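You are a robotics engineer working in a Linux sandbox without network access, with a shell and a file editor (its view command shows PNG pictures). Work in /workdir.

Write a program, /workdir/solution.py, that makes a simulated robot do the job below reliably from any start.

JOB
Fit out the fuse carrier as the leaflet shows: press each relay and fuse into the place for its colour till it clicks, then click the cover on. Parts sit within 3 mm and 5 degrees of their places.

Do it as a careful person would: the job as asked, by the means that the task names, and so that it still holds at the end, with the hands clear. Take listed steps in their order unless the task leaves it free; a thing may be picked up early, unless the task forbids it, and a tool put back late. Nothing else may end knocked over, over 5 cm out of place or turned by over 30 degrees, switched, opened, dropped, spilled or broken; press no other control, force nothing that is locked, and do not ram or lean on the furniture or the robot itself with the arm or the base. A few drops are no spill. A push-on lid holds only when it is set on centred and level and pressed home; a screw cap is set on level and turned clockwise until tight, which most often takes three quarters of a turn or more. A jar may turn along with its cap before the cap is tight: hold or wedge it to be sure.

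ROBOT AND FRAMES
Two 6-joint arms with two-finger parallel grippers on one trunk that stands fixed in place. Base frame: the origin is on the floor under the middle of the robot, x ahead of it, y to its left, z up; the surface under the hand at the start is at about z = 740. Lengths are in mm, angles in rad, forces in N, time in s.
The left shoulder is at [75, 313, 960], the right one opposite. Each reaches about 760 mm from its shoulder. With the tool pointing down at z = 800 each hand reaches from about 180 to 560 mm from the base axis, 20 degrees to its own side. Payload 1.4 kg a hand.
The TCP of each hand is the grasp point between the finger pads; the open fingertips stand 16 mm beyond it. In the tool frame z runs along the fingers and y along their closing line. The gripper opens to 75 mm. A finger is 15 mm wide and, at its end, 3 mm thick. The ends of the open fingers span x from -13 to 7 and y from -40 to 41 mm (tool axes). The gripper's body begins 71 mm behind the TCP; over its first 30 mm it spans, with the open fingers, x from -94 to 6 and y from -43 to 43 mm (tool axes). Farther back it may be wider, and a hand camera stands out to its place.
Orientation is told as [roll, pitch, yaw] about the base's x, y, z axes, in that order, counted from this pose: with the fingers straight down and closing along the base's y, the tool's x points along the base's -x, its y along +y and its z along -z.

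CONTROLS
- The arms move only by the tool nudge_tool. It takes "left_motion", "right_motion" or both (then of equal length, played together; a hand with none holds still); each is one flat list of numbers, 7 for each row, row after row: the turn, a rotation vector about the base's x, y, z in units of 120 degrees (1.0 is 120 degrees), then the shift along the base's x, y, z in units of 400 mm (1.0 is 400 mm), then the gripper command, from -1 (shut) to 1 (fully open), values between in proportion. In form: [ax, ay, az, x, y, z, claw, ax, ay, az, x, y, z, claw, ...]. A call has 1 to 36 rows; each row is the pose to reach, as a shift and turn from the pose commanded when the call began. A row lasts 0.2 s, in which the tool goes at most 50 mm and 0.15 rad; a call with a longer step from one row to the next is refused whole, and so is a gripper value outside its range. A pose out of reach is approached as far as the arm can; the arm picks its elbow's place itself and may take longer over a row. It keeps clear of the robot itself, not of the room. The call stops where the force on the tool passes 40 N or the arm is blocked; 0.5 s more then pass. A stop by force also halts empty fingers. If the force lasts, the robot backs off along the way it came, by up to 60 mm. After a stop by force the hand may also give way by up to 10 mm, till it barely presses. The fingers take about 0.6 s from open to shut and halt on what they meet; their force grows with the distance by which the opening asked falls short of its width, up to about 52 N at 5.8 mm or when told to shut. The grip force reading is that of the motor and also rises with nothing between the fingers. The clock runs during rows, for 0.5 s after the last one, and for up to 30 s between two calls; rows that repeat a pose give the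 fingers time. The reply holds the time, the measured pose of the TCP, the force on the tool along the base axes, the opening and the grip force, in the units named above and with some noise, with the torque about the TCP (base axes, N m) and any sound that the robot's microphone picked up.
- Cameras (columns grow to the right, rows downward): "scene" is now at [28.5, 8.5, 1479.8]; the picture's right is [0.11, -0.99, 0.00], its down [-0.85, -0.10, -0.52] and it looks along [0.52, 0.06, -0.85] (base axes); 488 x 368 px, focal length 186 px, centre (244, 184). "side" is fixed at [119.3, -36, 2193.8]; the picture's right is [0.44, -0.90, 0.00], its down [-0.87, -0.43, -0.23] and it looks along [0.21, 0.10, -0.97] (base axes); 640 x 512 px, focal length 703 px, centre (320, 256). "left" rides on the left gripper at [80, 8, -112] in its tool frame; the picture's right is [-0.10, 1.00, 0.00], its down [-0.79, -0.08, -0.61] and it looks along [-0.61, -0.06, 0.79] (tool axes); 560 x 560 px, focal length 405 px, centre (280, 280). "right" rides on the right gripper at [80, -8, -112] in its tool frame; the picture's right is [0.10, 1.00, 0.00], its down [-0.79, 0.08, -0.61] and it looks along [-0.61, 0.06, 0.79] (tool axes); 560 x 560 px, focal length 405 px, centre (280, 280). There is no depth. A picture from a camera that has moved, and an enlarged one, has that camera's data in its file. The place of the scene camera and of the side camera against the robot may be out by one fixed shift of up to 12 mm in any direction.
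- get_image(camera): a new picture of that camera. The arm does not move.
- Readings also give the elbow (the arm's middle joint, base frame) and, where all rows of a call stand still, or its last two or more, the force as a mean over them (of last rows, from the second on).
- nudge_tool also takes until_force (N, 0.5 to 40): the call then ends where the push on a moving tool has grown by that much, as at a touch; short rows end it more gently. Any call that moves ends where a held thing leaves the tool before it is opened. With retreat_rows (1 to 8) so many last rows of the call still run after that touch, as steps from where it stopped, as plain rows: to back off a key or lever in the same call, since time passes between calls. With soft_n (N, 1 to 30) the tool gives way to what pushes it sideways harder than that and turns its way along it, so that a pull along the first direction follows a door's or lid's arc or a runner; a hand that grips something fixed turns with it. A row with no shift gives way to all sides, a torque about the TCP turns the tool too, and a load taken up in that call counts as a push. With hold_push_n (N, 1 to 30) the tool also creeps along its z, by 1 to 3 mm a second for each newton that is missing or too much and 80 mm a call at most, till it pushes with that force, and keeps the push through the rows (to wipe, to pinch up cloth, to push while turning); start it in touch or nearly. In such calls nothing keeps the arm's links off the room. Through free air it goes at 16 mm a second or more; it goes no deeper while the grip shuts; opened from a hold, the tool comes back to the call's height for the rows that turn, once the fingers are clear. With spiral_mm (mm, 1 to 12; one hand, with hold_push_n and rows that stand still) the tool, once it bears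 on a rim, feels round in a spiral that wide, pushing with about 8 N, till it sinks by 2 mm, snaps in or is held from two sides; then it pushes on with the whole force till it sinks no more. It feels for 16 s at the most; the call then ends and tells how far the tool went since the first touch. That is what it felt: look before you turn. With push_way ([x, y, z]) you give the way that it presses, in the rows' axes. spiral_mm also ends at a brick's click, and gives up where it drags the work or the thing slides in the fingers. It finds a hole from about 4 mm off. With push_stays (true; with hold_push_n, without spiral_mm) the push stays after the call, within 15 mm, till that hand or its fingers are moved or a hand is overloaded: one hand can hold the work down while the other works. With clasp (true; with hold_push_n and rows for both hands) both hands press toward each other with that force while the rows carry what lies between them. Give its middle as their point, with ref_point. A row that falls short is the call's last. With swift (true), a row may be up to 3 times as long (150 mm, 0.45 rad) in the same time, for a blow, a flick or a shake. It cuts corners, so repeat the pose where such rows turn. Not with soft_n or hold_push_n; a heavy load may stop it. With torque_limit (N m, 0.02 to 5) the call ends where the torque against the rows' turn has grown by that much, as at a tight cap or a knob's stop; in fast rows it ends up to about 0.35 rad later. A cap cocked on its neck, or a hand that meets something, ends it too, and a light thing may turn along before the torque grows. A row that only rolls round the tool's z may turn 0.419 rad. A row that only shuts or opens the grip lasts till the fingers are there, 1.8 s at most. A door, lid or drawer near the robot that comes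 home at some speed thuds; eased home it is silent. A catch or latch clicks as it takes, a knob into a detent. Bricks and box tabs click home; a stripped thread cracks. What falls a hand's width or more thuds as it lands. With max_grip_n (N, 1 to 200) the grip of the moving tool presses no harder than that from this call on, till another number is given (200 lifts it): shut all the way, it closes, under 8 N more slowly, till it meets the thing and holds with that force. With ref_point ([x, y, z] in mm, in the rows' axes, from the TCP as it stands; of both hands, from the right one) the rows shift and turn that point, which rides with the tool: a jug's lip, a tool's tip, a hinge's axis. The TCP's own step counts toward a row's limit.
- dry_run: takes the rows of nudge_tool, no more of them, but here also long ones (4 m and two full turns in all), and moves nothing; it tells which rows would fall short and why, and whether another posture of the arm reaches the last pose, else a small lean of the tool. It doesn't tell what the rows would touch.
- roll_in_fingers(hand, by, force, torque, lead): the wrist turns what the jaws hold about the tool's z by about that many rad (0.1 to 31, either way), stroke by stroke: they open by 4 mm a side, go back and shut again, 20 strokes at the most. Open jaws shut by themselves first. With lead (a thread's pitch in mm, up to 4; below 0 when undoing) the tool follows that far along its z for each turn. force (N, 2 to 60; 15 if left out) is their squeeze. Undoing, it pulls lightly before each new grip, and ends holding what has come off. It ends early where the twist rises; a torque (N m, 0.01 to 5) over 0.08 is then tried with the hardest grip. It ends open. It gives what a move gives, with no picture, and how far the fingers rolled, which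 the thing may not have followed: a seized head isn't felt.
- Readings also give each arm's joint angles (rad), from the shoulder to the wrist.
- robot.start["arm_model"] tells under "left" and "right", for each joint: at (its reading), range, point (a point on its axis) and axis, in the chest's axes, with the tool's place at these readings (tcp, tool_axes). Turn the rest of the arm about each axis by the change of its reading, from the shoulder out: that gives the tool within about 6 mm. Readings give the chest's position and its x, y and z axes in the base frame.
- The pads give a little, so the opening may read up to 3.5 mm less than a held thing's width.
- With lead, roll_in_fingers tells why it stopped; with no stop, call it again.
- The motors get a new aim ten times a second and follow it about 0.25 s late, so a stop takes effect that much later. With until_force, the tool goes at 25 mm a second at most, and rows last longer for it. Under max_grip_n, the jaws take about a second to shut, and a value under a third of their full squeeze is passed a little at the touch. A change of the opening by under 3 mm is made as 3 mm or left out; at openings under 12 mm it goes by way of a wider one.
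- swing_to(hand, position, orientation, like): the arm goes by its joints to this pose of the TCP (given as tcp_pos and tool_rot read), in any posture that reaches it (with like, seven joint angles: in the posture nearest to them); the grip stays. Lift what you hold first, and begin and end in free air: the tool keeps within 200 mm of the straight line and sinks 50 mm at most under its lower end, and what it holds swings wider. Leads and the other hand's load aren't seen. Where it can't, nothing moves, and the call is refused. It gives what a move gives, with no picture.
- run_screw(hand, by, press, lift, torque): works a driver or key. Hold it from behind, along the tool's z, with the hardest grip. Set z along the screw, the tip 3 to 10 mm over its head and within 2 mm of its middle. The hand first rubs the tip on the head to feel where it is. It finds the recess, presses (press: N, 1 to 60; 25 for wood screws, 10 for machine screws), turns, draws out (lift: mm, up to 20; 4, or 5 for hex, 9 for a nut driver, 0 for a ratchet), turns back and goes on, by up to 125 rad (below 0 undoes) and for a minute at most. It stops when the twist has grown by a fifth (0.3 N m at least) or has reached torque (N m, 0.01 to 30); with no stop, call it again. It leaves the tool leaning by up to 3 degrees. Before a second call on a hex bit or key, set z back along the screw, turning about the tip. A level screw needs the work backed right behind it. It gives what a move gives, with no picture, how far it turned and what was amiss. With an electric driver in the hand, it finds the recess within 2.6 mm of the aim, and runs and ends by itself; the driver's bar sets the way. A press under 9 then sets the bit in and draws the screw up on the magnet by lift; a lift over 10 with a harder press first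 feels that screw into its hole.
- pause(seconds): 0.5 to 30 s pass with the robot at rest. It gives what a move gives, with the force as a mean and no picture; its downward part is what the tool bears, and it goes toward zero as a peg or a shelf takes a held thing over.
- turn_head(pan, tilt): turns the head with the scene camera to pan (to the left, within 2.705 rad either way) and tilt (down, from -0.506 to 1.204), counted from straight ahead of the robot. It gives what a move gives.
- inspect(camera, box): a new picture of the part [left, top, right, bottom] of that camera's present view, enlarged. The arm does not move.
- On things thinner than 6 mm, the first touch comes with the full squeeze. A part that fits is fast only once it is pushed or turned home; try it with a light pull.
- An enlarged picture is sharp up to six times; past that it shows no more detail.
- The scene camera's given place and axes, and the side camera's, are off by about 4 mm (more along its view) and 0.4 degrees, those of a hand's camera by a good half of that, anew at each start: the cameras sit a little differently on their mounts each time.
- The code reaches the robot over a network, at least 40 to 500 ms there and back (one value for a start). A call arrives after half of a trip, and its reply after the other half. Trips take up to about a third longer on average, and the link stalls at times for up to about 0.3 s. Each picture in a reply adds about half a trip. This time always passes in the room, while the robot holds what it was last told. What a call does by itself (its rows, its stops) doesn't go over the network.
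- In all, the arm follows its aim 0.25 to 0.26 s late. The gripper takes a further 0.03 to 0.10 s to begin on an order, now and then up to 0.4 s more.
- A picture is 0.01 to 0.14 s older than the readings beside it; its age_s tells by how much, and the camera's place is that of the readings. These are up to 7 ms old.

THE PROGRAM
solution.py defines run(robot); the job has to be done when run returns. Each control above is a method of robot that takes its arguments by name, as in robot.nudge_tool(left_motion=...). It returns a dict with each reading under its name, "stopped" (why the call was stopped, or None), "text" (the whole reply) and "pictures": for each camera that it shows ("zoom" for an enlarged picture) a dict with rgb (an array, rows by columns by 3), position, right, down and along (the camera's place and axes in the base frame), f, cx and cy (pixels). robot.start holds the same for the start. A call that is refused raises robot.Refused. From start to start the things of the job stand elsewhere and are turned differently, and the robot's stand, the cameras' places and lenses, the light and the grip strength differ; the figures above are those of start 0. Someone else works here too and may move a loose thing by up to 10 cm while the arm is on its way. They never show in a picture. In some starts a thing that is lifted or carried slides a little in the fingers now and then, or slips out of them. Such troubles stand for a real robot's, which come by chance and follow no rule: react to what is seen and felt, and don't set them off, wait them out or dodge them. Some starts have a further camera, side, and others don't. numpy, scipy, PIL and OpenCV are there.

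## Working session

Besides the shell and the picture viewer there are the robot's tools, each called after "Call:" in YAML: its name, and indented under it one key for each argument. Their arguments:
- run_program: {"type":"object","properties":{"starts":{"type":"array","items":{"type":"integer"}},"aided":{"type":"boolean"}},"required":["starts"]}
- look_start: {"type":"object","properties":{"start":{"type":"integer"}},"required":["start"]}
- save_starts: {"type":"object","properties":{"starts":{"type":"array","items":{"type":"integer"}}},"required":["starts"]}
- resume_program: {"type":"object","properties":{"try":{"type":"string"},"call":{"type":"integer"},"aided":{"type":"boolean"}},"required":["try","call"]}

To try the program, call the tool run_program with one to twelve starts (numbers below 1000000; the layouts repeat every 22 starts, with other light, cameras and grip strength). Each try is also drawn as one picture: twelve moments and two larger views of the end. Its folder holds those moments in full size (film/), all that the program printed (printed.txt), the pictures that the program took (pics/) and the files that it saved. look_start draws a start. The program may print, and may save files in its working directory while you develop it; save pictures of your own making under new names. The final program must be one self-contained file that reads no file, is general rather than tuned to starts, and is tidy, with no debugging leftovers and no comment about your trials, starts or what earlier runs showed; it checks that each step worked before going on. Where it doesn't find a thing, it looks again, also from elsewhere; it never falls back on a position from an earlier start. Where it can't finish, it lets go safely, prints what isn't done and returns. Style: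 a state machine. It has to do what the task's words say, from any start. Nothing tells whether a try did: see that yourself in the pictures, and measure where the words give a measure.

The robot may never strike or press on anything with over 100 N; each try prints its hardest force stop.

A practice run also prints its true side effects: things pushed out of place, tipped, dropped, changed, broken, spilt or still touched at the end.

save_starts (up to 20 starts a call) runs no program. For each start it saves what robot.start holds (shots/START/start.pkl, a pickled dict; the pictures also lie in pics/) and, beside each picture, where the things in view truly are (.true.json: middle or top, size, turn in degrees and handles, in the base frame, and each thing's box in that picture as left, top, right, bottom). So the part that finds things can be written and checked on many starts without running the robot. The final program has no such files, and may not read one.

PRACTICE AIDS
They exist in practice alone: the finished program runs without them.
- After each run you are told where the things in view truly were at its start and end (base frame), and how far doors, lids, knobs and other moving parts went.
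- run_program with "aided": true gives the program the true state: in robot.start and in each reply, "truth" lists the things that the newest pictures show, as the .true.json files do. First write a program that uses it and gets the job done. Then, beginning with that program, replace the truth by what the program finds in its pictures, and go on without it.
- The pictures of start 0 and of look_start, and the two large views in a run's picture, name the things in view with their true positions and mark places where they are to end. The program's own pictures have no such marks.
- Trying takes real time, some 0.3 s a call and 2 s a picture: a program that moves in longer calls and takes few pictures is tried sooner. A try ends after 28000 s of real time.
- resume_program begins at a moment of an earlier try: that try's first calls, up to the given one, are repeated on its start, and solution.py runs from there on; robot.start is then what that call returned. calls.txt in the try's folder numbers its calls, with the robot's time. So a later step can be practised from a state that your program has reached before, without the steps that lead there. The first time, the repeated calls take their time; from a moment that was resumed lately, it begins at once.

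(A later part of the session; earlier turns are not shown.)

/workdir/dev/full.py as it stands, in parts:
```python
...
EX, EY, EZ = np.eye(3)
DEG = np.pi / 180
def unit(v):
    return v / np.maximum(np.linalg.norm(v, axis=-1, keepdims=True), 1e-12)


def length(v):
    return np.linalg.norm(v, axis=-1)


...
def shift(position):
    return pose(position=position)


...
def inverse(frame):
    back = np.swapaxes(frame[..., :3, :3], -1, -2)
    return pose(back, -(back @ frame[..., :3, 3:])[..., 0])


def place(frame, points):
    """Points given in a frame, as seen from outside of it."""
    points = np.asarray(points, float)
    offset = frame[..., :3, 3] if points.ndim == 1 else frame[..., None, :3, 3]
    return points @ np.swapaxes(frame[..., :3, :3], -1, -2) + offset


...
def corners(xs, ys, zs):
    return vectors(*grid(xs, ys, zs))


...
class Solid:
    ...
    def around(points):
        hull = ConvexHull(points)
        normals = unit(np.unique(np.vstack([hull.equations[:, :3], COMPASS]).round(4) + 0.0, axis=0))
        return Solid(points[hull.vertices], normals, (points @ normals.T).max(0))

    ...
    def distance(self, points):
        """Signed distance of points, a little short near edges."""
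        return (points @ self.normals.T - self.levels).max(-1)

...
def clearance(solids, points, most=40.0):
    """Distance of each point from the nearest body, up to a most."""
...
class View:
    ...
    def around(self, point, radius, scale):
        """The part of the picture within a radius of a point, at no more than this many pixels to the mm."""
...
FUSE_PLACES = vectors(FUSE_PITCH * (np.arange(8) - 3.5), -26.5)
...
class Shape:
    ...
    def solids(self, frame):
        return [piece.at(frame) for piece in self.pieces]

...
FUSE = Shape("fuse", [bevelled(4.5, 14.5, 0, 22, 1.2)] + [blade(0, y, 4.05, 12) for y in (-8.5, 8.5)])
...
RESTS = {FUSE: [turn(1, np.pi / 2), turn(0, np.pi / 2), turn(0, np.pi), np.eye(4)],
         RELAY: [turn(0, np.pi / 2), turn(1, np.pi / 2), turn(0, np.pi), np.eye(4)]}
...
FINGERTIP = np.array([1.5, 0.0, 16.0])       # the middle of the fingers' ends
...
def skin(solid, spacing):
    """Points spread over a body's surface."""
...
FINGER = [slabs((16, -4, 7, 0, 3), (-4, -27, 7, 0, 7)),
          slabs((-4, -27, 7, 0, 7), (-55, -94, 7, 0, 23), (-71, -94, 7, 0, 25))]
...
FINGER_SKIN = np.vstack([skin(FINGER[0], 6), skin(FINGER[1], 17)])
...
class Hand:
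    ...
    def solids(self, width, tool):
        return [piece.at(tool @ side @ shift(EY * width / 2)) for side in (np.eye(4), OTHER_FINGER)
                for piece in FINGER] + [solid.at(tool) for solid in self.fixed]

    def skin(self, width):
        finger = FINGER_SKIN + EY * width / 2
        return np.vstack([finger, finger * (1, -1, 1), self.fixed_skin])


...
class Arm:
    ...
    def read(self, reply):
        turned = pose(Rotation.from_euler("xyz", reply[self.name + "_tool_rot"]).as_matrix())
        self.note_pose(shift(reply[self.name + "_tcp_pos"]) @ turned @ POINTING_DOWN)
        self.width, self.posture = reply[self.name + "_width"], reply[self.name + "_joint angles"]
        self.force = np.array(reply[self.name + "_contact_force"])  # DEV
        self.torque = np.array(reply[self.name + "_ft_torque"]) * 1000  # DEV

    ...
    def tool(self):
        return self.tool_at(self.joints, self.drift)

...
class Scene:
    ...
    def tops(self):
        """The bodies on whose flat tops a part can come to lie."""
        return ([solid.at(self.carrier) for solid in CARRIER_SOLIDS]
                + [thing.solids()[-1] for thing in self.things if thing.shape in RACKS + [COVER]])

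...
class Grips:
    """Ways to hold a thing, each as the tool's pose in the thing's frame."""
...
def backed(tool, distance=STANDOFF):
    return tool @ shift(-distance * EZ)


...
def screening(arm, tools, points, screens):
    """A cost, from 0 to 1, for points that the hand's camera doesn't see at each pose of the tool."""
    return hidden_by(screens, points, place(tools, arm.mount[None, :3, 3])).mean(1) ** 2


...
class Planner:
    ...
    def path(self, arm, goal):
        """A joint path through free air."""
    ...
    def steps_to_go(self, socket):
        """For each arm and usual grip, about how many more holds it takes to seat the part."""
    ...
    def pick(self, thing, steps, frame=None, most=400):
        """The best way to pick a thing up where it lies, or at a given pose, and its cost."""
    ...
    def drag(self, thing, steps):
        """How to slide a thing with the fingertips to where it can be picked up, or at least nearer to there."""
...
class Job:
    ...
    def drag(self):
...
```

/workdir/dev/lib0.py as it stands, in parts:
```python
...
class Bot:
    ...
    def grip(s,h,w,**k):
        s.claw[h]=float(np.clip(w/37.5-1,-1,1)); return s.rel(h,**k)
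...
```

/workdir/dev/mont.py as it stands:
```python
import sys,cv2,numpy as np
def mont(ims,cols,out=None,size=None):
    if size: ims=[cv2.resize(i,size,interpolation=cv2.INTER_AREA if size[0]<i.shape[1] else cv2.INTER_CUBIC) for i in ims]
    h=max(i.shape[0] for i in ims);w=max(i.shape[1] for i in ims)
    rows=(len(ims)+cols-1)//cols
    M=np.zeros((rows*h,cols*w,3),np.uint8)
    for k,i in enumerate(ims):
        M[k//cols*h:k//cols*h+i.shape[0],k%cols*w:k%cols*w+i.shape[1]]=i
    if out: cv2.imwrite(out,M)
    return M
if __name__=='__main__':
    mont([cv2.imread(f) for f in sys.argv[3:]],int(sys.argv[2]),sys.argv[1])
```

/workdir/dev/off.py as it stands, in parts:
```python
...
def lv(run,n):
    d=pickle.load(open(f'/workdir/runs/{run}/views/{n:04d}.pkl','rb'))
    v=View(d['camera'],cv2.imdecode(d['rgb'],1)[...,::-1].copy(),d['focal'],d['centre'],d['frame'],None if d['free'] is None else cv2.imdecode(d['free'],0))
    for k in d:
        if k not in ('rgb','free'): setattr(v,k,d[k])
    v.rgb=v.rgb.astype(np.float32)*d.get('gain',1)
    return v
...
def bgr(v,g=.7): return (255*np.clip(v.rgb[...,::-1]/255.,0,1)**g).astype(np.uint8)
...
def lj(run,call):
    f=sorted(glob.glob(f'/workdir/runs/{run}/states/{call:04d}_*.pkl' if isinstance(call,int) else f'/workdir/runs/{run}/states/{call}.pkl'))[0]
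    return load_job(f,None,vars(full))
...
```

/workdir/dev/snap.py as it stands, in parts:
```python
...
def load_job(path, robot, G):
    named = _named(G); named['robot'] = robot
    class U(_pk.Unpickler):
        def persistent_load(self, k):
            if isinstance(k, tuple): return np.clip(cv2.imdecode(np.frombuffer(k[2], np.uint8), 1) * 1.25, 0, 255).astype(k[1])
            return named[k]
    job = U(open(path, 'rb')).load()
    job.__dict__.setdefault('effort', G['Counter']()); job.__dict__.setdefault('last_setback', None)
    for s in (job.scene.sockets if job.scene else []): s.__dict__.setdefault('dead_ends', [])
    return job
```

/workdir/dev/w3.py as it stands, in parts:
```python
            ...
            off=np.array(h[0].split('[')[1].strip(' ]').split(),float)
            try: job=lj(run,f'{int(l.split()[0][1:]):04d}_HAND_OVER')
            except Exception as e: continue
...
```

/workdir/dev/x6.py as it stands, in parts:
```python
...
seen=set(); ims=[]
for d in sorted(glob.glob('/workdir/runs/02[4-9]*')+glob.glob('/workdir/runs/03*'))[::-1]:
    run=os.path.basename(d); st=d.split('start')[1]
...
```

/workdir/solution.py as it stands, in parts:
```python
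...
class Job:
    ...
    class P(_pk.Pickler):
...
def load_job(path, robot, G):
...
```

Call:
run_program:
  starts: [8,27,31,5]
  aided: true

```text
start 8: the program ran to its end; ended at 1485 s after 1143 calls; force stops 0; side effects: none; picture: runs/031_start8/film.png
truly, at the start (base frame, mm): blade fuse middle [540.0, 125.0, 744.0], turned 178.0 degrees; blade fuse middle [706.0, 217.0, 744.0], turned -25.0 degrees; blade fuse middle [700.0, 147.0, 744.0], turned -33.0 degrees; blade fuse middle [425.0, 263.0, 744.0], turned 113.0 degrees; blade fuse middle [389.0, -24.0, 744.0], turned -162.0 degrees; blade fuse middle [523.0, 377.0, 744.0], turned 121.0 degrees; blade fuse middle [638.0, -15.0, 747.0], turned -8.0 degrees; blade fuse middle [432.0, 53.0, 744.0], turned -114.0 degrees; relay middle [401.0, -171.0, 752.0], turned -160.0 degrees; relay middle [360.0, -422.0, 752.0], turned -127.0 degrees; relay middle [480.0, -212.0, 755.0], turned -135.0 degrees; relay middle [529.0, -498.0, 752.0], turned 177.0 degrees; fuse cover middle [649.0, -355.0, 773.0], turned -7.0 degrees; relay rack middle [442.0, -337.0, 750.0], turned -98.0 degrees; fuse rack middle [559.0, 222.0, 750.0], turned -98.0 degrees
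truly, at the end (base frame, mm): blade fuse middle [513.0, -87.0, 785.0], turned -98.0 degrees; blade fuse middle [505.0, -142.0, 785.0], turned 82.0 degrees; blade fuse middle [525.0, -4.0, 785.0], turned -98.0 degrees; blade fuse middle [522.0, -31.0, 785.0], turned 82.0 degrees; blade fuse middle [517.0, -59.0, 785.0], turned -98.0 degrees; blade fuse middle [533.0, 52.0, 785.0], turned 82.0 degrees; blade fuse middle [638.0, -15.0, 747.0], turned -8.0 degrees; blade fuse middle [530.0, 24.0, 785.0], turned 82.0 degrees; relay middle [583.0, 30.0, 789.0], turned 82.0 degrees; relay middle [576.0, -25.0, 789.0], turned 82.0 degrees; relay middle [568.0, -81.0, 789.0], turned -99.0 degrees; relay middle [559.0, -136.0, 789.0], turned 81.0 degrees; fuse cover middle [649.0, -355.0, 773.0], turned -7.0 degrees; relay rack middle [442.0, -337.0, 750.0], turned -98.0 degrees
Not done: F7, cover. Last trouble: the thing is hidden from here.

start 27: the program ran to its end; ended at 1780 s after 1132 calls; force stops 1, the hardest at 40 N; side effects: none; picture: runs/031_start27/film.png
truly, at the start (base frame, mm): blade fuse middle [507.0, 133.0, 744.0], turned -13.0 degrees; blade fuse middle [571.0, 396.0, 744.0], turned 55.0 degrees; blade fuse middle [374.0, 69.0, 744.0], turned 119.0 degrees; blade fuse middle [706.0, 290.0, 744.0], turned 153.0 degrees; blade fuse middle [632.0, 198.0, 744.0], turned -133.0 degrees; blade fuse middle [638.0, -63.0, 744.0], turned 174.0 degrees; blade fuse middle [398.0, -58.0, 744.0], turned 49.0 degrees; blade fuse middle [588.0, -31.0, 744.0], turned -73.0 degrees; relay middle [287.0, -47.0, 752.0], turned 131.0 degrees; relay middle [313.0, -373.0, 752.0], turned -1.0 degrees; relay middle [618.0, -121.0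, 752.0], turned 39.0 degrees; relay middle [321.0, -294.0, 752.0], turned 136.0 degrees; fuse cover middle [580.0, -384.0, 773.0], turned 78.0 degrees; relay rack middle [401.0, -334.0, 750.0], turned -96.0 degrees; fuse rack middle [500.0, 228.0, 750.0], turned -96.0 degrees
truly, at the end (base frame, mm): blade fuse middle [464.0, -82.0, 785.0], turned 84.0 degrees; blade fuse middle [476.0, 29.0, 785.0], turned -96.0 degrees; blade fuse middle [473.0, 2.0, 785.0], turned -96.0 degrees; blade fuse middle [461.0, -110.0, 785.0], turned 84.0 degrees; blade fuse middle [467.0, -54.0, 785.0], turned -96.0 degrees; blade fuse middle [480.0, 57.0, 785.0], turned -96.0 degrees; blade fuse middle [470.0, -26.0, 785.0], turned 84.0 degrees; blade fuse middle [588.0, -31.0, 744.0], turned -73.0 degrees; relay middle [531.0, 37.0, 789.0], turned 83.0 degrees; relay middle [524.0, -18.0, 789.0], turned 83.0 degrees; relay middle [518.0, -74.0, 789.0], turned 84.0 degrees; relay middle [512.0, -130.0, 789.0], turned 83.0 degrees; fuse cover middle [580.0, -384.0, 773.0], turned 78.0 degrees; relay rack middle [401.0, -334.0, 750.0], turned -96.0 degrees
Not done: F8, cover. Last trouble: the thing is hidden from here.

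start 31: the program ran to its end; ended at 1702 s after 1080 calls; force stops 0; side effects: none; picture: runs/031_start31/film.png
truly, at the start (base frame, mm): blade fuse middle [567.0, 358.0, 744.0], turned 116.0 degrees; blade fuse middle [633.0, 272.0, 744.0], turned 71.0 degrees; blade fuse middle [366.0, 115.0, 744.0], turned -52.0 degrees; blade fuse middle [594.0, 210.0, 744.0], turned 108.0 degrees; blade fuse middle [652.0, 129.0, 744.0], turned -119.0 degrees; blade fuse middle [293.0, 202.0, 744.0], turned 124.0 degrees; blade fuse middle [358.0, 198.0, 744.0], turned -75.0 degrees; blade fuse middle [644.0, 0.0, 744.0], turned -55.0 degrees; relay middle [261.0, -246.0, 752.0], turned -163.0 degrees; relay middle [336.0, -75.0, 752.0], turned 156.0 degrees; relay middle [277.0, -360.0, 752.0], turned -123.0 degrees; relay middle [327.0, -8.0, 752.0], turned 92.0 degrees; fuse cover middle [623.0, -414.0, 773.0], turned 159.0 degrees; fuse rack middle [505.0, 219.0, 750.0], turned -96.0 degrees; relay rack middle [408.0, -344.0, 750.0], turned -96.0 degrees
truly, at the end (base frame, mm): blade fuse middle [470.0, -91.0, 785.0], turned 84.0 degrees; blade fuse middle [482.0, 20.0, 785.0], turned -96.0 degrees; blade fuse middle [479.0, -8.0, 785.0], turned 84.0 degrees; blade fuse middle [467.0, -119.0, 785.0], turned 84.0 degrees; blade fuse middle [473.0, -63.0, 785.0], turned 84.0 degrees; blade fuse middle [485.0, 48.0, 785.0], turned 84.0 degrees; blade fuse middle [476.0, -36.0, 785.0], turned 84.0 degrees; blade fuse middle [464.0, -147.0, 785.0], turned 84.0 degrees; relay middle [524.0, -83.0, 789.0], turned -97.0 degrees; relay middle [530.0, -28.0, 789.0], turned 84.0 degrees; relay middle [536.0, 28.0, 789.0], turned 84.0 degrees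; relay middle [518.0, -139.0, 789.0], turned -96.0 degrees; fuse cover middle [500.0, -52.0, 806.0], turned -96.0 degrees; relay rack middle [408.0, -344.0, 750.0], turned -96.0 degrees
Done: all relays and fuses and the cover are home.

start 5: the program ran to its end; ended at 2544 s after 1468 calls; force stops 1, the hardest at 43 N; side effects: none; picture: runs/031_start5/film.png
truly, at the start (base frame, mm): blade fuse middle [507.0, 133.0, 744.0], turned -13.0 degrees; blade fuse middle [571.0, 396.0, 744.0], turned 55.0 degrees; blade fuse middle [374.0, 69.0, 744.0], turned 119.0 degrees; blade fuse middle [706.0, 290.0, 744.0], turned 153.0 degrees; blade fuse middle [632.0, 198.0, 744.0], turned -133.0 degrees; blade fuse middle [638.0, -63.0, 744.0], turned 174.0 degrees; blade fuse middle [398.0, -58.0, 744.0], turned 49.0 degrees; blade fuse middle [588.0, -31.0, 744.0], turned -73.0 degrees; relay middle [287.0, -47.0, 752.0], turned 131.0 degrees; relay middle [313.0, -373.0, 752.0], turned -1.0 degrees; relay middle [618.0, -121.0, 752.0], turned 39.0 degrees; relay middle [321.0, -294.0, 752.0], turned 136.0 degrees; fuse cover middle [580.0, -384.0, 773.0], turned 78.0 degrees; relay rack middle [401.0, -334.0, 750.0], turned -96.0 degrees; fuse rack middle [500.0, 228.0, 750.0], turned -96.0 degrees
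truly, at the end (base frame, mm): blade fuse middle [317.0, -51.0, 744.0], turned -179.0 degrees; blade fuse middle [571.0, 396.0, 744.0], turned 55.0 degrees; blade fuse middle [374.0, 69.0, 744.0], turned 119.0 degrees; blade fuse middle [706.0, 290.0, 744.0], turned 153.0 degrees; blade fuse middle [632.0, 198.0, 744.0], turned -133.0 degrees; blade fuse middle [480.0, 57.0, 785.0], turned -96.0 degrees; blade fuse middle [398.0, -58.0, 744.0], turned 49.0 degrees; blade fuse middle [588.0, -31.0, 744.0], turned -73.0 degrees; relay middle [531.0, 37.0, 789.0], turned 83.0 degrees; relay middle [524.0, -18.0, 789.0], turned 83.0 degrees; relay middle [518.0, -74.0, 789.0], turned 83.0 degrees; relay middle [512.0, -130.0, 789.0], turned 84.0 degrees; fuse cover middle [580.0, -384.0, 773.0], turned 78.0 degrees; relay rack middle [401.0, -334.0, 750.0], turned -96.0 degrees
Not done: F1, F2, F3, F4, F5, F6, F7, F8, cover. Last trouble: the part doesn't go in.
```

```bash
cd /workdir && dev/sm 031 | sed -E 's/ [A-Z][0-9]@[0-9]+:ag(Pag)?Hs\.pc//g'; for s in 8 27; do grep -B6 -m2 "SETBACK the thing is hidden" runs/031_start$s/log.txt | cut -c1-170; done
```

```text
031_start27  K2@182:ags.pc K3@222:aDagHs.pc K4@309:ag<stopped in row>[c319 stopped in row 7 (right hand): the held thing left]agPags.pc F1@391:aDagHs.pc F2@478:agHs..pc F4@600:agH<the arm can't >s.pc F5@658:agH<the arm can't >s.pc F6@714:aDagHs.pc F7@799:agPagHs.p<stopped in row>c F8@872:a[c875 the thing is hidden from here]a[c898 =]a[c921 =]a[c944 =]a[c967 =]a[c990 =]a[c1013 =]a[c1036 =]a[c1059 =]a[c1082 =]a[c1105 =]a[c1128 =]$ 1282s
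031_start31  K1@117:agHs....pc K3@249:agHs..pc K4@311:agP<stopped in row>[c324 stopped in row 6 (left hand): the held thing left ]agPagHs.pc F2@467:aDagPagHs.pc F5@682:aDaDagPagHs.pc F8@933:aDagPagHs.pcV cover@1052:ags.pc$ 1289s
031_start5  K2@174:ags.pc K3@211:aDagPagHs.pc K4@310:agPa[c331 the thing isn't where it was]ags.pc F1@387:aDagHs.<stopped in row>p!!<stopped in row>![c449 the fingers are 0 mm apart, so they don't hold the]aDaDagHs......PagHs......PagHs......PagPagHs......PagHs......PagHs......PagHs......PagHs......PagHs......PagHs......PagHs......PagH$ 1963s
031_start8  K1@123:agPags.pc K3@252:agPags.pc K4@311:agPags.pc F2@425:agHs..pc F3@491:aDagH<the arm can't >s.pc F6@693:aDagPagHs.pc F7@796:a[c799 the thing is hidden from here]a[c822 =]a[c845 =]a[c868 =]a[c891 =]a[c914 =] F8@934:aDagHs.pc F7@1021:a[c1024 =]a[c1047 =]a[c1070 =]a[c1093 =]a[c1116 =]a[c1139 =]$ 1195s
c778 v157 839s   path left 1 -1.76
c796 v159 849s   no relay black [ 936.49 -687.18 754.92] -91.77 0.19 0.04 1.00
c796 v159 849s STATE APPROACH F7 t=1076
c796 v159 852s   reach left orange [634.39 -19.83 751.76] 0.00 [-87.55]
c796 v159 852s   path left 1 -4.00
c799 v160 859s   examined 0.00 0.00 0.45 0.00
c799 v160 859s SETBACK the thing is hidden from here
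--
c801 v160 861s STATE CHOOSE F7 t=1095
c801 v160 861s   path left 1 -4.00
c819 v162 871s STATE APPROACH F7 t=1102
c819 v162 874s   reach left orange [634.39 -19.83 751.76] 0.00 [-87.55]
c819 v162 874s   path left 1 -4.00
c822 v163 881s   examined 0.00 0.00 0.45 0.00
c822 v163 881s SETBACK the thing is hidden from here
c854 v173 1021s STATE CHOOSE F7 t=1410
c854 v173 1021s   path right 1 -4.00
c872 v175 1032s STATE APPROACH F8 t=1416
c872 v175 1033s   reach left yellow [580.89 -27.36 748.19] 0.00 [37.45]
c872 v175 1033s   path left 1 -4.00
c875 v176 1039s   examined 0.00 0.00 0.45 0.00
c875 v176 1039s SETBACK the thing is hidden from here
--
c877 v176 1041s STATE CHOOSE F8 t=1440
c877 v176 1041s   path left 1 -4.00
c895 v178 1053s STATE APPROACH F8 t=1447
c895 v178 1054s   reach left yellow [580.89 -27.36 748.19] 0.00 [38.87]
c895 v178 1054s   path left 1 -4.00
c898 v179 1059s   examined 0.00 0.00 0.45 0.00
c898 v179 1059s SETBACK the thing is hidden from here
```

```bash
cd /workdir && dev/lg 031_start5 434 472 | cut -c1-220; dev/lg 031_start27 842 854 | cut -c1-220
```

```text
c435 v91 490s STATE DECIDE F1 t=688
c436 v92 491s   hold right 7.50 0.77 0.85 0.68 [-2.35 0.34 0.25 -0.42 -0. -0.01]
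c436 v92 491s   held [0] [-28.49] [0.] [-0.15 10.7 24. ] 1.70
c436 v92 491s STATE SET_IN F1 t=688
c440 v93 498s   hold right 7.50 0.73 0.89 0.67 [ 0.2 0.06 -0.13 -0.14 0. -0.12]
c442 v94 500s   settle [-1.78 -0.36 -2.77]
c443 v94 501s   settle [-1.35 0.29 -0.23]
c444 v94 502s   settle [-0.07 1.18 -0.87]
c445 v94 504s   landed 2.21 [0.03 1.32 9.79] [-0.4 0.7 1. ]
c446 v94 505s   stopped right stopped in row 7 (right hand): the held thing left the tool; the commanded pose is now the measured one
c446 v94 505s   borne 9.30 [-6.04 0.74 2.7 ] [ 0.4 0.8 -0.1]
c446 v94 505s STATE PRESS F1 t=706
c447 v94 509s   push 22.00 0 [-4.74 0.98 1.86 0.25 1.06 0.51] [-1.1 1.4 5.2]
c448 v94 513s   push 32.00 0 [-4.5 0.87 1.69 0.11 1.02 0.29] [-4.6 -2.5 2. ]
c449 v94 516s   stopped right stopped in row 16 (right hand): the force on the tool passed its limit at 43 N (the readings are from after the stop); the commanded pose is now the measured one
c449 v94 516s   push 42.00 0 [-4.21 3.57 2.63 1.14 0.73 0.73] [-1.8 -1.6 1.8]
c449 v94 516s SETBACK the fingers are 0 mm apart, so they don't hold the part
c449 v94 516s STATE RECOVER F1 t=720
c451 v94 518s STATE CHOOSE F1 t=724
c466 v96 529s STATE APPROACH F1 t=731
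c466 v96 530s   reach left green [501.52 132.98 744.27] 0.00 [82.18]
c469 v97 535s   seen 0.88 0.90 0.99 [-0.37 0.87 -0.12 0.05 -0.1 0.05] -0.16
c469 v97 535s STATE DRAG F1 t=744
c470 v97 536s   settle [-2.22 -0. -2.5 ]
c471 v97 537s   settle [-0.25 -0.41 -1.43]
c844 v170 1009s   hold right 8.00 0.85 0.92 0.61 [ 0.04 -0.05 0.1 0.16 -0. 0.01]
c846 v171 1011s   settle [-0.03 1.09 1.13]
c847 v171 1012s   settle [-0.36 0.89 1.31]
c848 v171 1013s   landed 1.62 [-0.33 0.36 10.38] [ 0.3 -0.2 0.2]
c849 v171 1015s   borne 6.00 [-0.23 0.37 6. ] [ 0. -0.2 1.2]
c849 v171 1015s STATE PRESS F7 t=1402
c850 v171 1018s   TEXT heard: snap
c850 v171 1018s   stopped right stopped in row 13 (right hand): the force on the tool passed its limit at 40 N (the readings are from after the stop); the commanded pose is now the measured one
c850 v171 1018s   push 22.00 1 [-0.56 0.14 0.01 -0.2 0.28 -0.02] [-1.4 -0.8 2.2]
c852 v171 1020s STATE CHECK F7 t=1410
c854 v173 1021s   sits F7 True 0.87 0.91 1.00 [-0.17 0.04 0.12 -0.17 -0.01 -0.05]
c854 v173 1021s STATE CHOOSE F7 t=1410
```

```bash
cd /workdir && dev/lg 031_start5 410 435 | cut -c1-220; grep -E "^c466 " runs/031_start5/log.txt | cut -c1-200; cd dev; cat > x3.py <<'EOF'
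from off import *
ims=[cv2.resize(bgr(lv('031_start5',n)),(330,330)) for n in (88,89,90,91,92,93)]
v=lv('031_start5',96); job=lj('031_start5','0466_APPROACH'); a=v.around(place(job.scene.carrier,FUSE_PLACES[0]),70,3); ims.append(cv2.resize(bgr(a,1),(330,330))); ims.append(ims[0]*0)
cv2.imwrite('/tmp/a.png',np.vstack([np.hstack(ims[:4]),np.hstack(ims[4:])]))
EOF
python x3.py
```

```text
c411 v86 450s STATE APPROACH F1 t=633
c411 v86 450s   reach left green [629.12 70.61 744.27] 41.00 [60.]
c414 v87 454s   seen 0.86 0.88 1.00 [ 1.15 -4.19 0.31 0.03 -0.39 0.99] 0.26
c414 v87 454s STATE GRASP F1 t=645
c415 v87 455s   settle [ 0.07 -1.04 0.09]
c416 v87 456s   at grasp [-0.13 -2.22 0.01 -0.09 -0.32 -0.31] [-3. 0.8 -0.2] -0.02
c418 v87 458s STATE DECIDE F1 t=653
c419 v88 459s   hold left 27.70 0.90 0.85 0.88 [-0.44 -0.04 0.26 -0.1 0.02 0.01]
c419 v88 459s   held [1] [59.66] [0.26] [-0.05 -0.05 9.47] inf
c419 v88 462s   handover 3.95 [2.54 2.62 2.65]
c419 v88 462s STATE HAND_OVER F1 t=653
c424 v89 476s   hold left 27.70 0.89 0.86 0.61 [-0.05 -0. 0.07 -0.05 0.01 0.04]
c425 v90 477s   taker sees 0.81 0.96 0.28 [ 1.1 1.59 0.8 -0.06 -0.01 0.03]
c426 v90 478s   settle [ 1.03 -1.15 -0.39]
c427 v91 479s   taker sees 0.76 0.95 0.28 [ 0.08 -0.08 0.26 0. -0.04 0.04]
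c428 v91 481s   settle [ 7.32 -4.98 4.45]
c429 v91 482s   settle [ 7.37 -4.5 4.21]
c430 v91 483s   settle [ 7.27 -3.15 4.04]
c435 v91 490s STATE DECIDE F1 t=688
c466 v96 527s   no fuse green [471.62 54.87 802.77] 16.10 0.67 0.60 1.00
c466 v96 528s   no relay black [458.64 36.03 791.77] -48.18 0.50 0.00 0.96
c466 v96 529s STATE APPROACH F1 t=731
c466 v96 530s   reach left green [501.52 132.98 744.27] 0.00 [82.18]
c466 v96 530s   path left 1 -4.00
```

View /tmp/a.png

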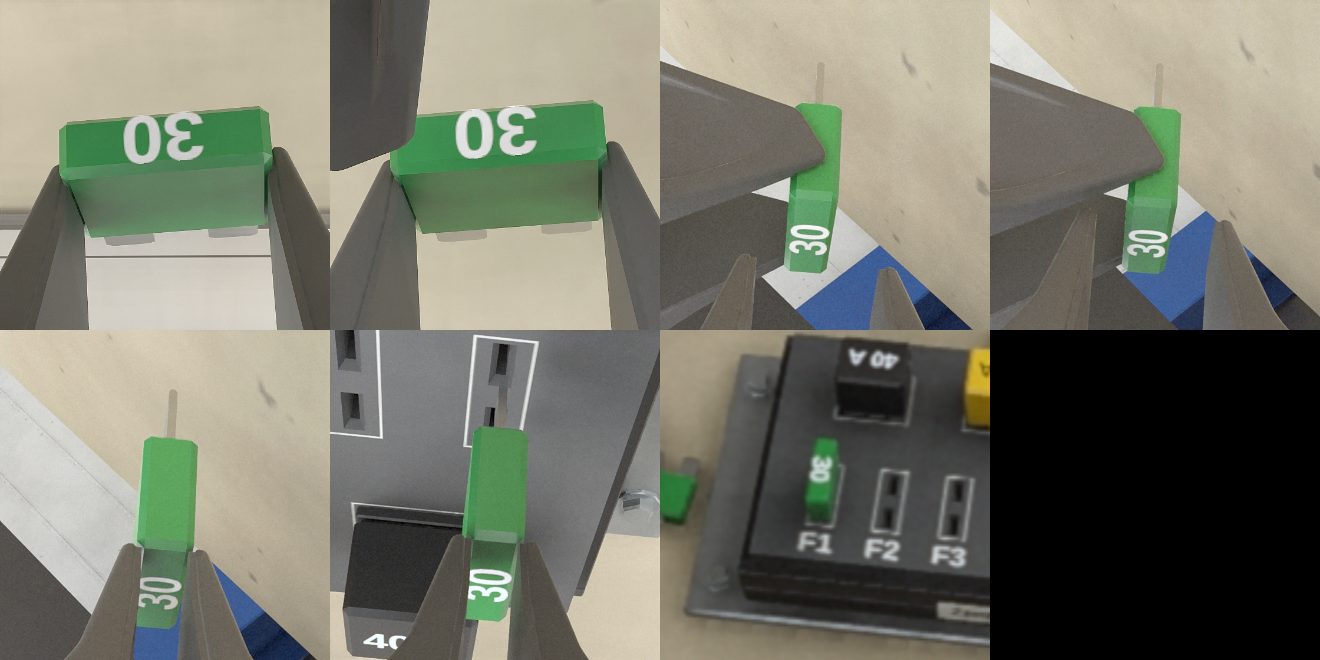

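```bash
cd /workdir/dev; cat > x3.py <<'EOF'
from off import *
import os
def edge_skin(solid,sp):
    h=ConvexHull(solid.corners); P=[]
    for f,nb in enumerate(h.neighbors):
        for c,o in enumerate(nb):
            if f<o and h.equations[f,:3]@h.equations[o,:3]<0.95:
                a,b=solid.corners[np.delete(h.simplices[f],c)]; P.append(np.linspace(a,b,int(length(b-a)/sp)+2))
    return np.vstack(P)
dense=np.vstack([edge_skin(s,2) for s in FINGER]); print(len(dense),len(FINGER_SKIN))
R=[]
for d in sorted(glob.glob('/workdir/runs/02[4-9]*')+glob.glob('/workdir/runs/03*')):
    L=open(d+'/log.txt').read().split('\n')
    for i,l in enumerate(L):
        if 'STATE HAND_OVER' in l:
            j=i+1; s=None
            while j<len(L) and 'STATE' not in L[j]:
                if 'settle' in L[j]: s=np.array(L[j].split('[')[1].strip(' ]').split(),float)
                j+=1
            held=next((x for x in L[j:j+4] if ' held [' in x),None)
            if s is None or not held: continue
            job=lj(os.path.basename(d),f'{int(l.split()[0][1:]):04d}_HAND_OVER'); g=job.holder; r=job.reach; t=r.arm
            giving=g.hand.solids(g.spread,inverse(g.hold)); f=dense+EY*r.opening/2; f=np.vstack([f,f*(1,-1,1)])
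            R.append((length(s),clearance(giving,place(r.grip,t.hand.skin(r.opening))).min(),clearance(giving,place(r.grip,f)).min(),Grips(g.part.shape,inverse(g.hold)[None]).angle[0]/DEG,Grips(g.part.shape,r.grip[None]).angle[0]/DEG,float(held.split('[')[3].split(']')[0]),g.part.shape is FUSE))
R=np.array(R); print(len(R)); print(R[np.argsort(-R[:,0])[:12]]); print(R[np.argsort(R[:,2])[:12]]); print(np.sort(R[:,5])[:20])
EOF
python x3.py; cat > x8.py <<'EOF'
from off import *
for run in ('031_start8','031_start27','031_start31','029_start20','030_start28'):
    f=sorted(glob.glob(f'/workdir/runs/{run}/states/*APPROACH.pkl'))[0]; job=load_job(f,None,vars(full)); sc=job.scene; P=job.planner
    for th in sc.things:
        if th.shape in RESTS and sc.tops()[0].distance(th.middle-70*EX)<25:
            s=next(s for s in sc.sockets[::-1] if (s.shape,s.colour)==(th.shape,th.colour)); st=P.steps_to_go(s)
            for filled in (0,1):
                for k in sc.sockets[:11]: k.filled=bool(filled)
                t=time.time(); r=P.pick(th,st)[0] or P.drag(th,st)
                if r: tool=th.frame@r.grip; print(run,th.colour,th.shape.name,place(inverse(sc.carrier),th.middle).round(),filled,r.arm.name,r.opening,r.force,None if r.frame is None else (r.frame-th.frame)[:2,3].round(),'lean',round(np.arccos(-tool[2,2])/DEG),'hid',screening(r.arm,backed(tool)[None],th.solids()[0].corners,sc.solids(th))**.5,'%.0fs'%(time.time()-t))
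                else: print(run,th.colour,filled,None)
            for k in sc.sockets: k.filled=False
EOF
python x8.py
```

```text
500 122
031_start8 orange fuse [-40.  84. -28.] 0 left 0.0 3.15 [ 37. 137.] lean 36 hid [0.12] 1s
031_start8 orange fuse [-40.  84. -28.] 1 left 0.0 3.15 [ 37. 137.] lean 40 hid [1.] 1s
031_start27 yellow fuse [-22.  84. -32.] 0 left 0.0 3.15 [ 71. 123.] lean 32 hid [0.] 1s
031_start27 yellow fuse [-22.  84. -32.] 1 left 0.0 3.15 [ 71. 123.] lean 32 hid [1.] 1s
031_start27 green fuse [  3. 138. -35.] 0 left 0.0 3.15 [  0. 142.] lean 32 hid [0.] 0s
031_start27 green fuse [  3. 138. -35.] 1 left 0.0 3.15 [  0. 142.] lean 32 hid [0.] 1s
031_start27 black relay [ 68. 136. -28.] 0 right 0.0 3.6 [-24. -89.] lean 20 hid [0.] 0s
031_start27 black relay [ 68. 136. -28.] 1 right 0.0 3.6 [-24. -89.] lean 20 hid [0.] 1s
031_start31 yellow fuse [-73. 133. -35.] 0 right 0.0 3.15 [-26. -45.] lean 32 hid [0.] 2s
031_start31 yellow fuse [-73. 133. -35.] 1 left 0.0 3.15 [-26. -45.] lean 32 hid [0.] 3s
029_start20 yellow relay [ 58. 108. -28.] 0 right 0.0 3.6 [   0. -142.] lean 36 hid [0.] 0s
029_start20 yellow relay [ 58. 108. -28.] 1 right 0.0 3.6 [   0. -142.] lean 44 hid [0.] 1s
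029_start20 yellow fuse [-81. 117. -35.] 0 left 41.0 0.0 None lean 30 hid [0.] 0s
029_start20 yellow fuse [-81. 117. -35.] 1 left 41.0 0.0 None lean 30 hid [0.] 0s
029_start20 green fuse [-141.   77.  -32.] 0 left 0.0 3.15 [80. 46.] lean 28 hid [0.08] 0s
029_start20 green fuse [-141.   77.  -32.] 1 left 0.0 3.15 [80. 46.] lean 28 hid [0.08] 0s
030_start28 yellow fuse [-94. 141. -35.] 0 right 0.0 2.0 [-24. -89.] lean 52 hid [0.] 7s
030_start28 yellow fuse [-94. 141. -35.] 1 right 0.0 2.0 [-24. -89.] lean 56 hid [0.] 13s
030_start28 blue fuse [ 65. 113. -35.] 0 right 0.0 3.15 [   0. -142.] lean 24 hid [0.] 2s
030_start28 blue fuse [ 65. 113. -35.] 1 right 0.0 3.15 [   0. -142.] lean 24 hid [0.] 2s
030_start28 blue fuse [128.  90. -17.] 0 right 21.0 0.0 None lean 28 hid [0.] 0s
030_start28 blue fuse [128.  90. -17.] 1 right 21.0 0.0 None lean 28 hid [0.] 0sTraceback (most recent call last):
  File "/workdir/dev/x3.py", line 22, in <module>
    job=lj(os.path.basename(d),f'{int(l.split()[0][1:]):04d}_HAND_OVER'); g=job.holder; r=job.reach; t=r.arm
  File "/workdir/dev/off.py", line 29, in lj
    return load_job(f,None,vars(full))
  File "<string>", line 22, in load_job
  File "<string>", line 21, in persistent_load
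KeyError: 'Lag'
```

```bash
cd /workdir/dev; sed -i 's/02\[4-9\]/02[5-9]/' x3.py; sed -i "s/    named = _named(G); named\['robot'\] = robot/    named = _named(G); named['robot'] = robot; named.setdefault('Lag', type('Lag', (), {}))/" snap.py; python x3.py
```

```text
500 122
331
[[  9.     2.77   2.8   89.92 -37.5    0.19   1.  ]
 [  8.89   0.55  -0.4   59.66 -30.     0.     1.  ]
 [  6.94   1.18   0.21  82.42 -45.     0.08   1.  ]
 [  6.75   0.19   0.35  89.85 -52.5    0.19   1.  ]
 [  6.35   0.28   0.44  89.9  -52.5    0.22   1.  ]
 [  6.06   2.52   2.52  89.91 -45.     0.29   1.  ]
 [  5.86   1.51   0.34  75.04 -37.5    0.24   1.  ]
 [  5.17   0.53   0.68  90.   -52.5    0.15   1.  ]
 [  4.92   1.93   1.93  89.92 -45.     0.88   1.  ]
 [  4.75   0.92   0.92  89.91 -45.     0.22   1.  ]
 [  4.11   5.05   5.05  90.   -15.     0.85   1.  ]
 [  3.92   5.17   5.16  89.86 -22.5    0.84   1.  ]]
[[  8.89   0.55  -0.4   59.66 -30.     0.     1.  ]
 [  0.85   0.86  -0.09  60.02 -30.     0.82   1.  ]
 [  1.72   0.43   0.16  97.65 -52.5    0.9    1.  ]
 [  6.94   1.18   0.21  82.42 -45.     0.08   1.  ]
 [  5.86   1.51   0.34  75.04 -37.5    0.24   1.  ]
 [  6.75   0.19   0.35  89.85 -52.5    0.19   1.  ]
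 [  1.4    1.36   0.41  67.51 -30.     0.91   1.  ]
 [  6.35   0.28   0.44  89.9  -52.5    0.22   1.  ]
 [  1.4    1.44   0.44  82.78 -45.     0.96   0.  ]
 [  1.15   1.47   0.51  90.16 -52.5    0.85   0.  ]
 [  0.22   1.78   0.52  75.04 -37.5    0.89   1.  ]
 [  0.85   1.8    0.66  67.05 -37.5    0.82   1.  ]]
[0.   0.08 0.15 0.19 0.19 0.22 0.22 0.24 0.29 0.57 0.57 0.58 0.6  0.62 0.62 0.63 0.63 0.64 0.65 0.66]
```

```bash
cd /workdir/dev; cat > x9.py <<'EOF'
exec(open('x3.py').read().split('R=[]')[0])
for d in sorted(glob.glob('/workdir/runs/02[5-9]*')+glob.glob('/workdir/runs/03*')):
    L=open(d+'/log.txt').read().split('\n')
    for i,l in enumerate(L):
        if 'STATE HAND_OVER' in l:
            j=i+1; s=None
            while j<len(L) and 'STATE' not in L[j]:
                if 'settle' in L[j]: s=np.array(L[j].split('[')[1].strip(' ]').split(),float)
                j+=1
            if s is None or length(s)<4.5: continue
            job=lj(os.path.basename(d),f'{int(l.split()[0][1:]):04d}_HAND_OVER'); g=job.holder; r=job.reach; t=r.arm
            giving=g.hand.solids(g.spread,inverse(g.hold)); f=dense+EY*r.opening/2; f=np.vstack([f,f*(1,-1,1)])
            way=unit(r.grip[:3,0]*(1,1,0)); c=clearance(giving,place(r.grip,f))
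            print(os.path.basename(d),l.split()[0],'miss in tool',s@(r.frame@r.grip)[:3,:3],'at',f[c.argmin()],'giver',place(g.hold@r.grip,f[c.argmin()]),np.array([clearance(giving,place(shift(way*k)@r.grip,f)).min() for k in (0,3,6)]),np.array([Grips(g.part.shape,(shift(way*k)@r.grip)[None]).bite[0] for k in (0,3,6)]),place(r.grip,FINGERTIP),place(inverse(g.hold),FINGERTIP))
EOF
python x9.py
```

```text
500 122
025_start6 c1054 miss in tool [ 6.42 -3.79 -5.05] at [ 7.   16.41  1.45] giver [ 8.62 12.15 -3.95] [ 2.8   0.46 -1.26] [0.88 0.88 0.81] [0.   1.1  8.65] [ 3.55 -0.01  9.69]
029_start15 c760 miss in tool [ 3.76  0.22 -3.16] at [  7.   -10.5    1.45] giver [  8.19 -12.96   2.64] [ 1.93 -0.11 -1.39] [0.91 0.9  0.8 ] [-0.   -1.27  8.48] [ 2.83 -0.08  8.16]
029_start19 c433 miss in tool [ 3.5  -0.56 -5.26] at [ 7.   16.41  1.45] giver [ 7.44 14.74 -2.36] [ 0.44 -0.66 -1.92] [0.88 0.81 0.67] [0.   0.   9.43] [ 1.97 -0.17  7.99]
029_start19 c527 miss in tool [-0.45  1.49 -4.49] at [ 7.   16.41  1.45] giver [ 7.83 14.03 -2.99] [ 0.92 -0.46 -1.74] [0.85 0.81 0.7 ] [0.   0.   9.75] [ 2.56 -0.15  9.74]
029_start20 c506 miss in tool [ 0.78  0.47 -5.79] at [ 7.   17.14 -2.18] giver [ 7.21 14.23 -6.48] [ 0.34 -1.09 -2.25] [0.88 0.88 0.81] [0.   1.1  8.65] [ 3.13 -0.12  8.42]
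030_start25 c436 miss in tool [ 3.45 -1.16 -5.9 ] at [  7.   -16.77  -0.36] giver [  6.66 -14.29  -5.28] [ 0.21 -0.79 -2.06] [0.91 0.9  0.8 ] [-0.   -1.27  8.48] [ 3.66 -0.08  8.24]
030_start28 c887 miss in tool [ 1.56 -0.94 -5.78] at [  7.   -10.5    1.45] giver [  9.   -12.93   2.19] [ 2.52  0.71 -0.58] [0.91 0.9  0.8 ] [-0.   -1.27  8.48] [ 3.25 -0.09  7.38]
030_start36 c913 miss in tool [ 4.8   0.44 -4.73] at [ 7.   16.41  1.45] giver [ 7.35 14.83 -2.66] [ 0.35 -0.77 -1.99] [0.88 0.81 0.67] [0.   0.   9.43] [ 2.25 -0.11  7.97]
031_start5 c419 miss in tool [ 4.3  -3.56 -6.92] at [  7.   -18.09  -5.89] giver [  5.81 -14.9   -7.41] [-0.4  -2.07 -2.71] [0.86 0.86 0.81] [-0.   -0.9   8.82] [-0.05 -0.05  9.47]
031_start5 c1192 miss in tool [ 2.61  1.36 -4.25] at [  7.   -16.41   1.45] giver [  7.68 -14.94  -2.5 ] [ 0.68 -0.57 -2.12] [0.88 0.81 0.67] [0.   0.   9.43] [ 2.07 -0.08  7.73]
```

```bash
cd /workdir/dev; python - <<'EOF'
s=open('x9.py').read()
s=s[:s.index("            print(")]+"""            V=[(0,0),(-3,0),(0,2.5),(-3,2),(-5,2),(-4,3)]
            print(np.array([clearance(giving,place(np.array([backed(shift(way*k+EZ*h)@r.grip,b) for b in (0,4,8,12,20)]),f)).min() for k,h in V]),np.array([Grips(g.part.shape,(shift(way*k+EZ*h)@r.grip)[None]).bite[0] for k,h in V]))
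"""
open('x9.py','w').write(s)
EOF
python x9.py
```

```text
500 122
[2.8  5.02 4.2  5.53 3.68 4.68] [0.88 0.88 0.74 0.78 0.78 0.71]
[1.92 4.05 3.69 5.46 4.4  5.4 ] [0.91 0.91 0.77 0.81 0.81 0.73]
[0.34 1.98 2.1  3.54 4.65 4.81] [0.88 0.88 0.74 0.78 0.78 0.71]
[0.92 3.04 2.69 4.45 5.4  5.87] [0.85 0.85 0.68 0.73 0.73 0.68]
[0.34 2.6  1.91 3.83 2.79 3.92] [0.88 0.88 0.74 0.78 0.78 0.71]
[0.01 1.99 1.7  3.39 4.3  4.8 ] [0.91 0.91 0.77 0.81 0.81 0.73]
[2.52 4.64 4.29 6.05 4.36 5.51] [0.91 0.91 0.77 0.81 0.81 0.73]
[0.26 1.85 1.97 3.41 4.56 4.68] [0.88 0.88 0.74 0.78 0.78 0.71]
[-0.49  1.23  0.55  1.99  0.2   1.32] [0.86 0.86 0.71 0.74 0.74 0.67]
[0.26 2.01 2.17 3.56 4.73 4.88] [0.88 0.88 0.74 0.78 0.78 0.71]
```

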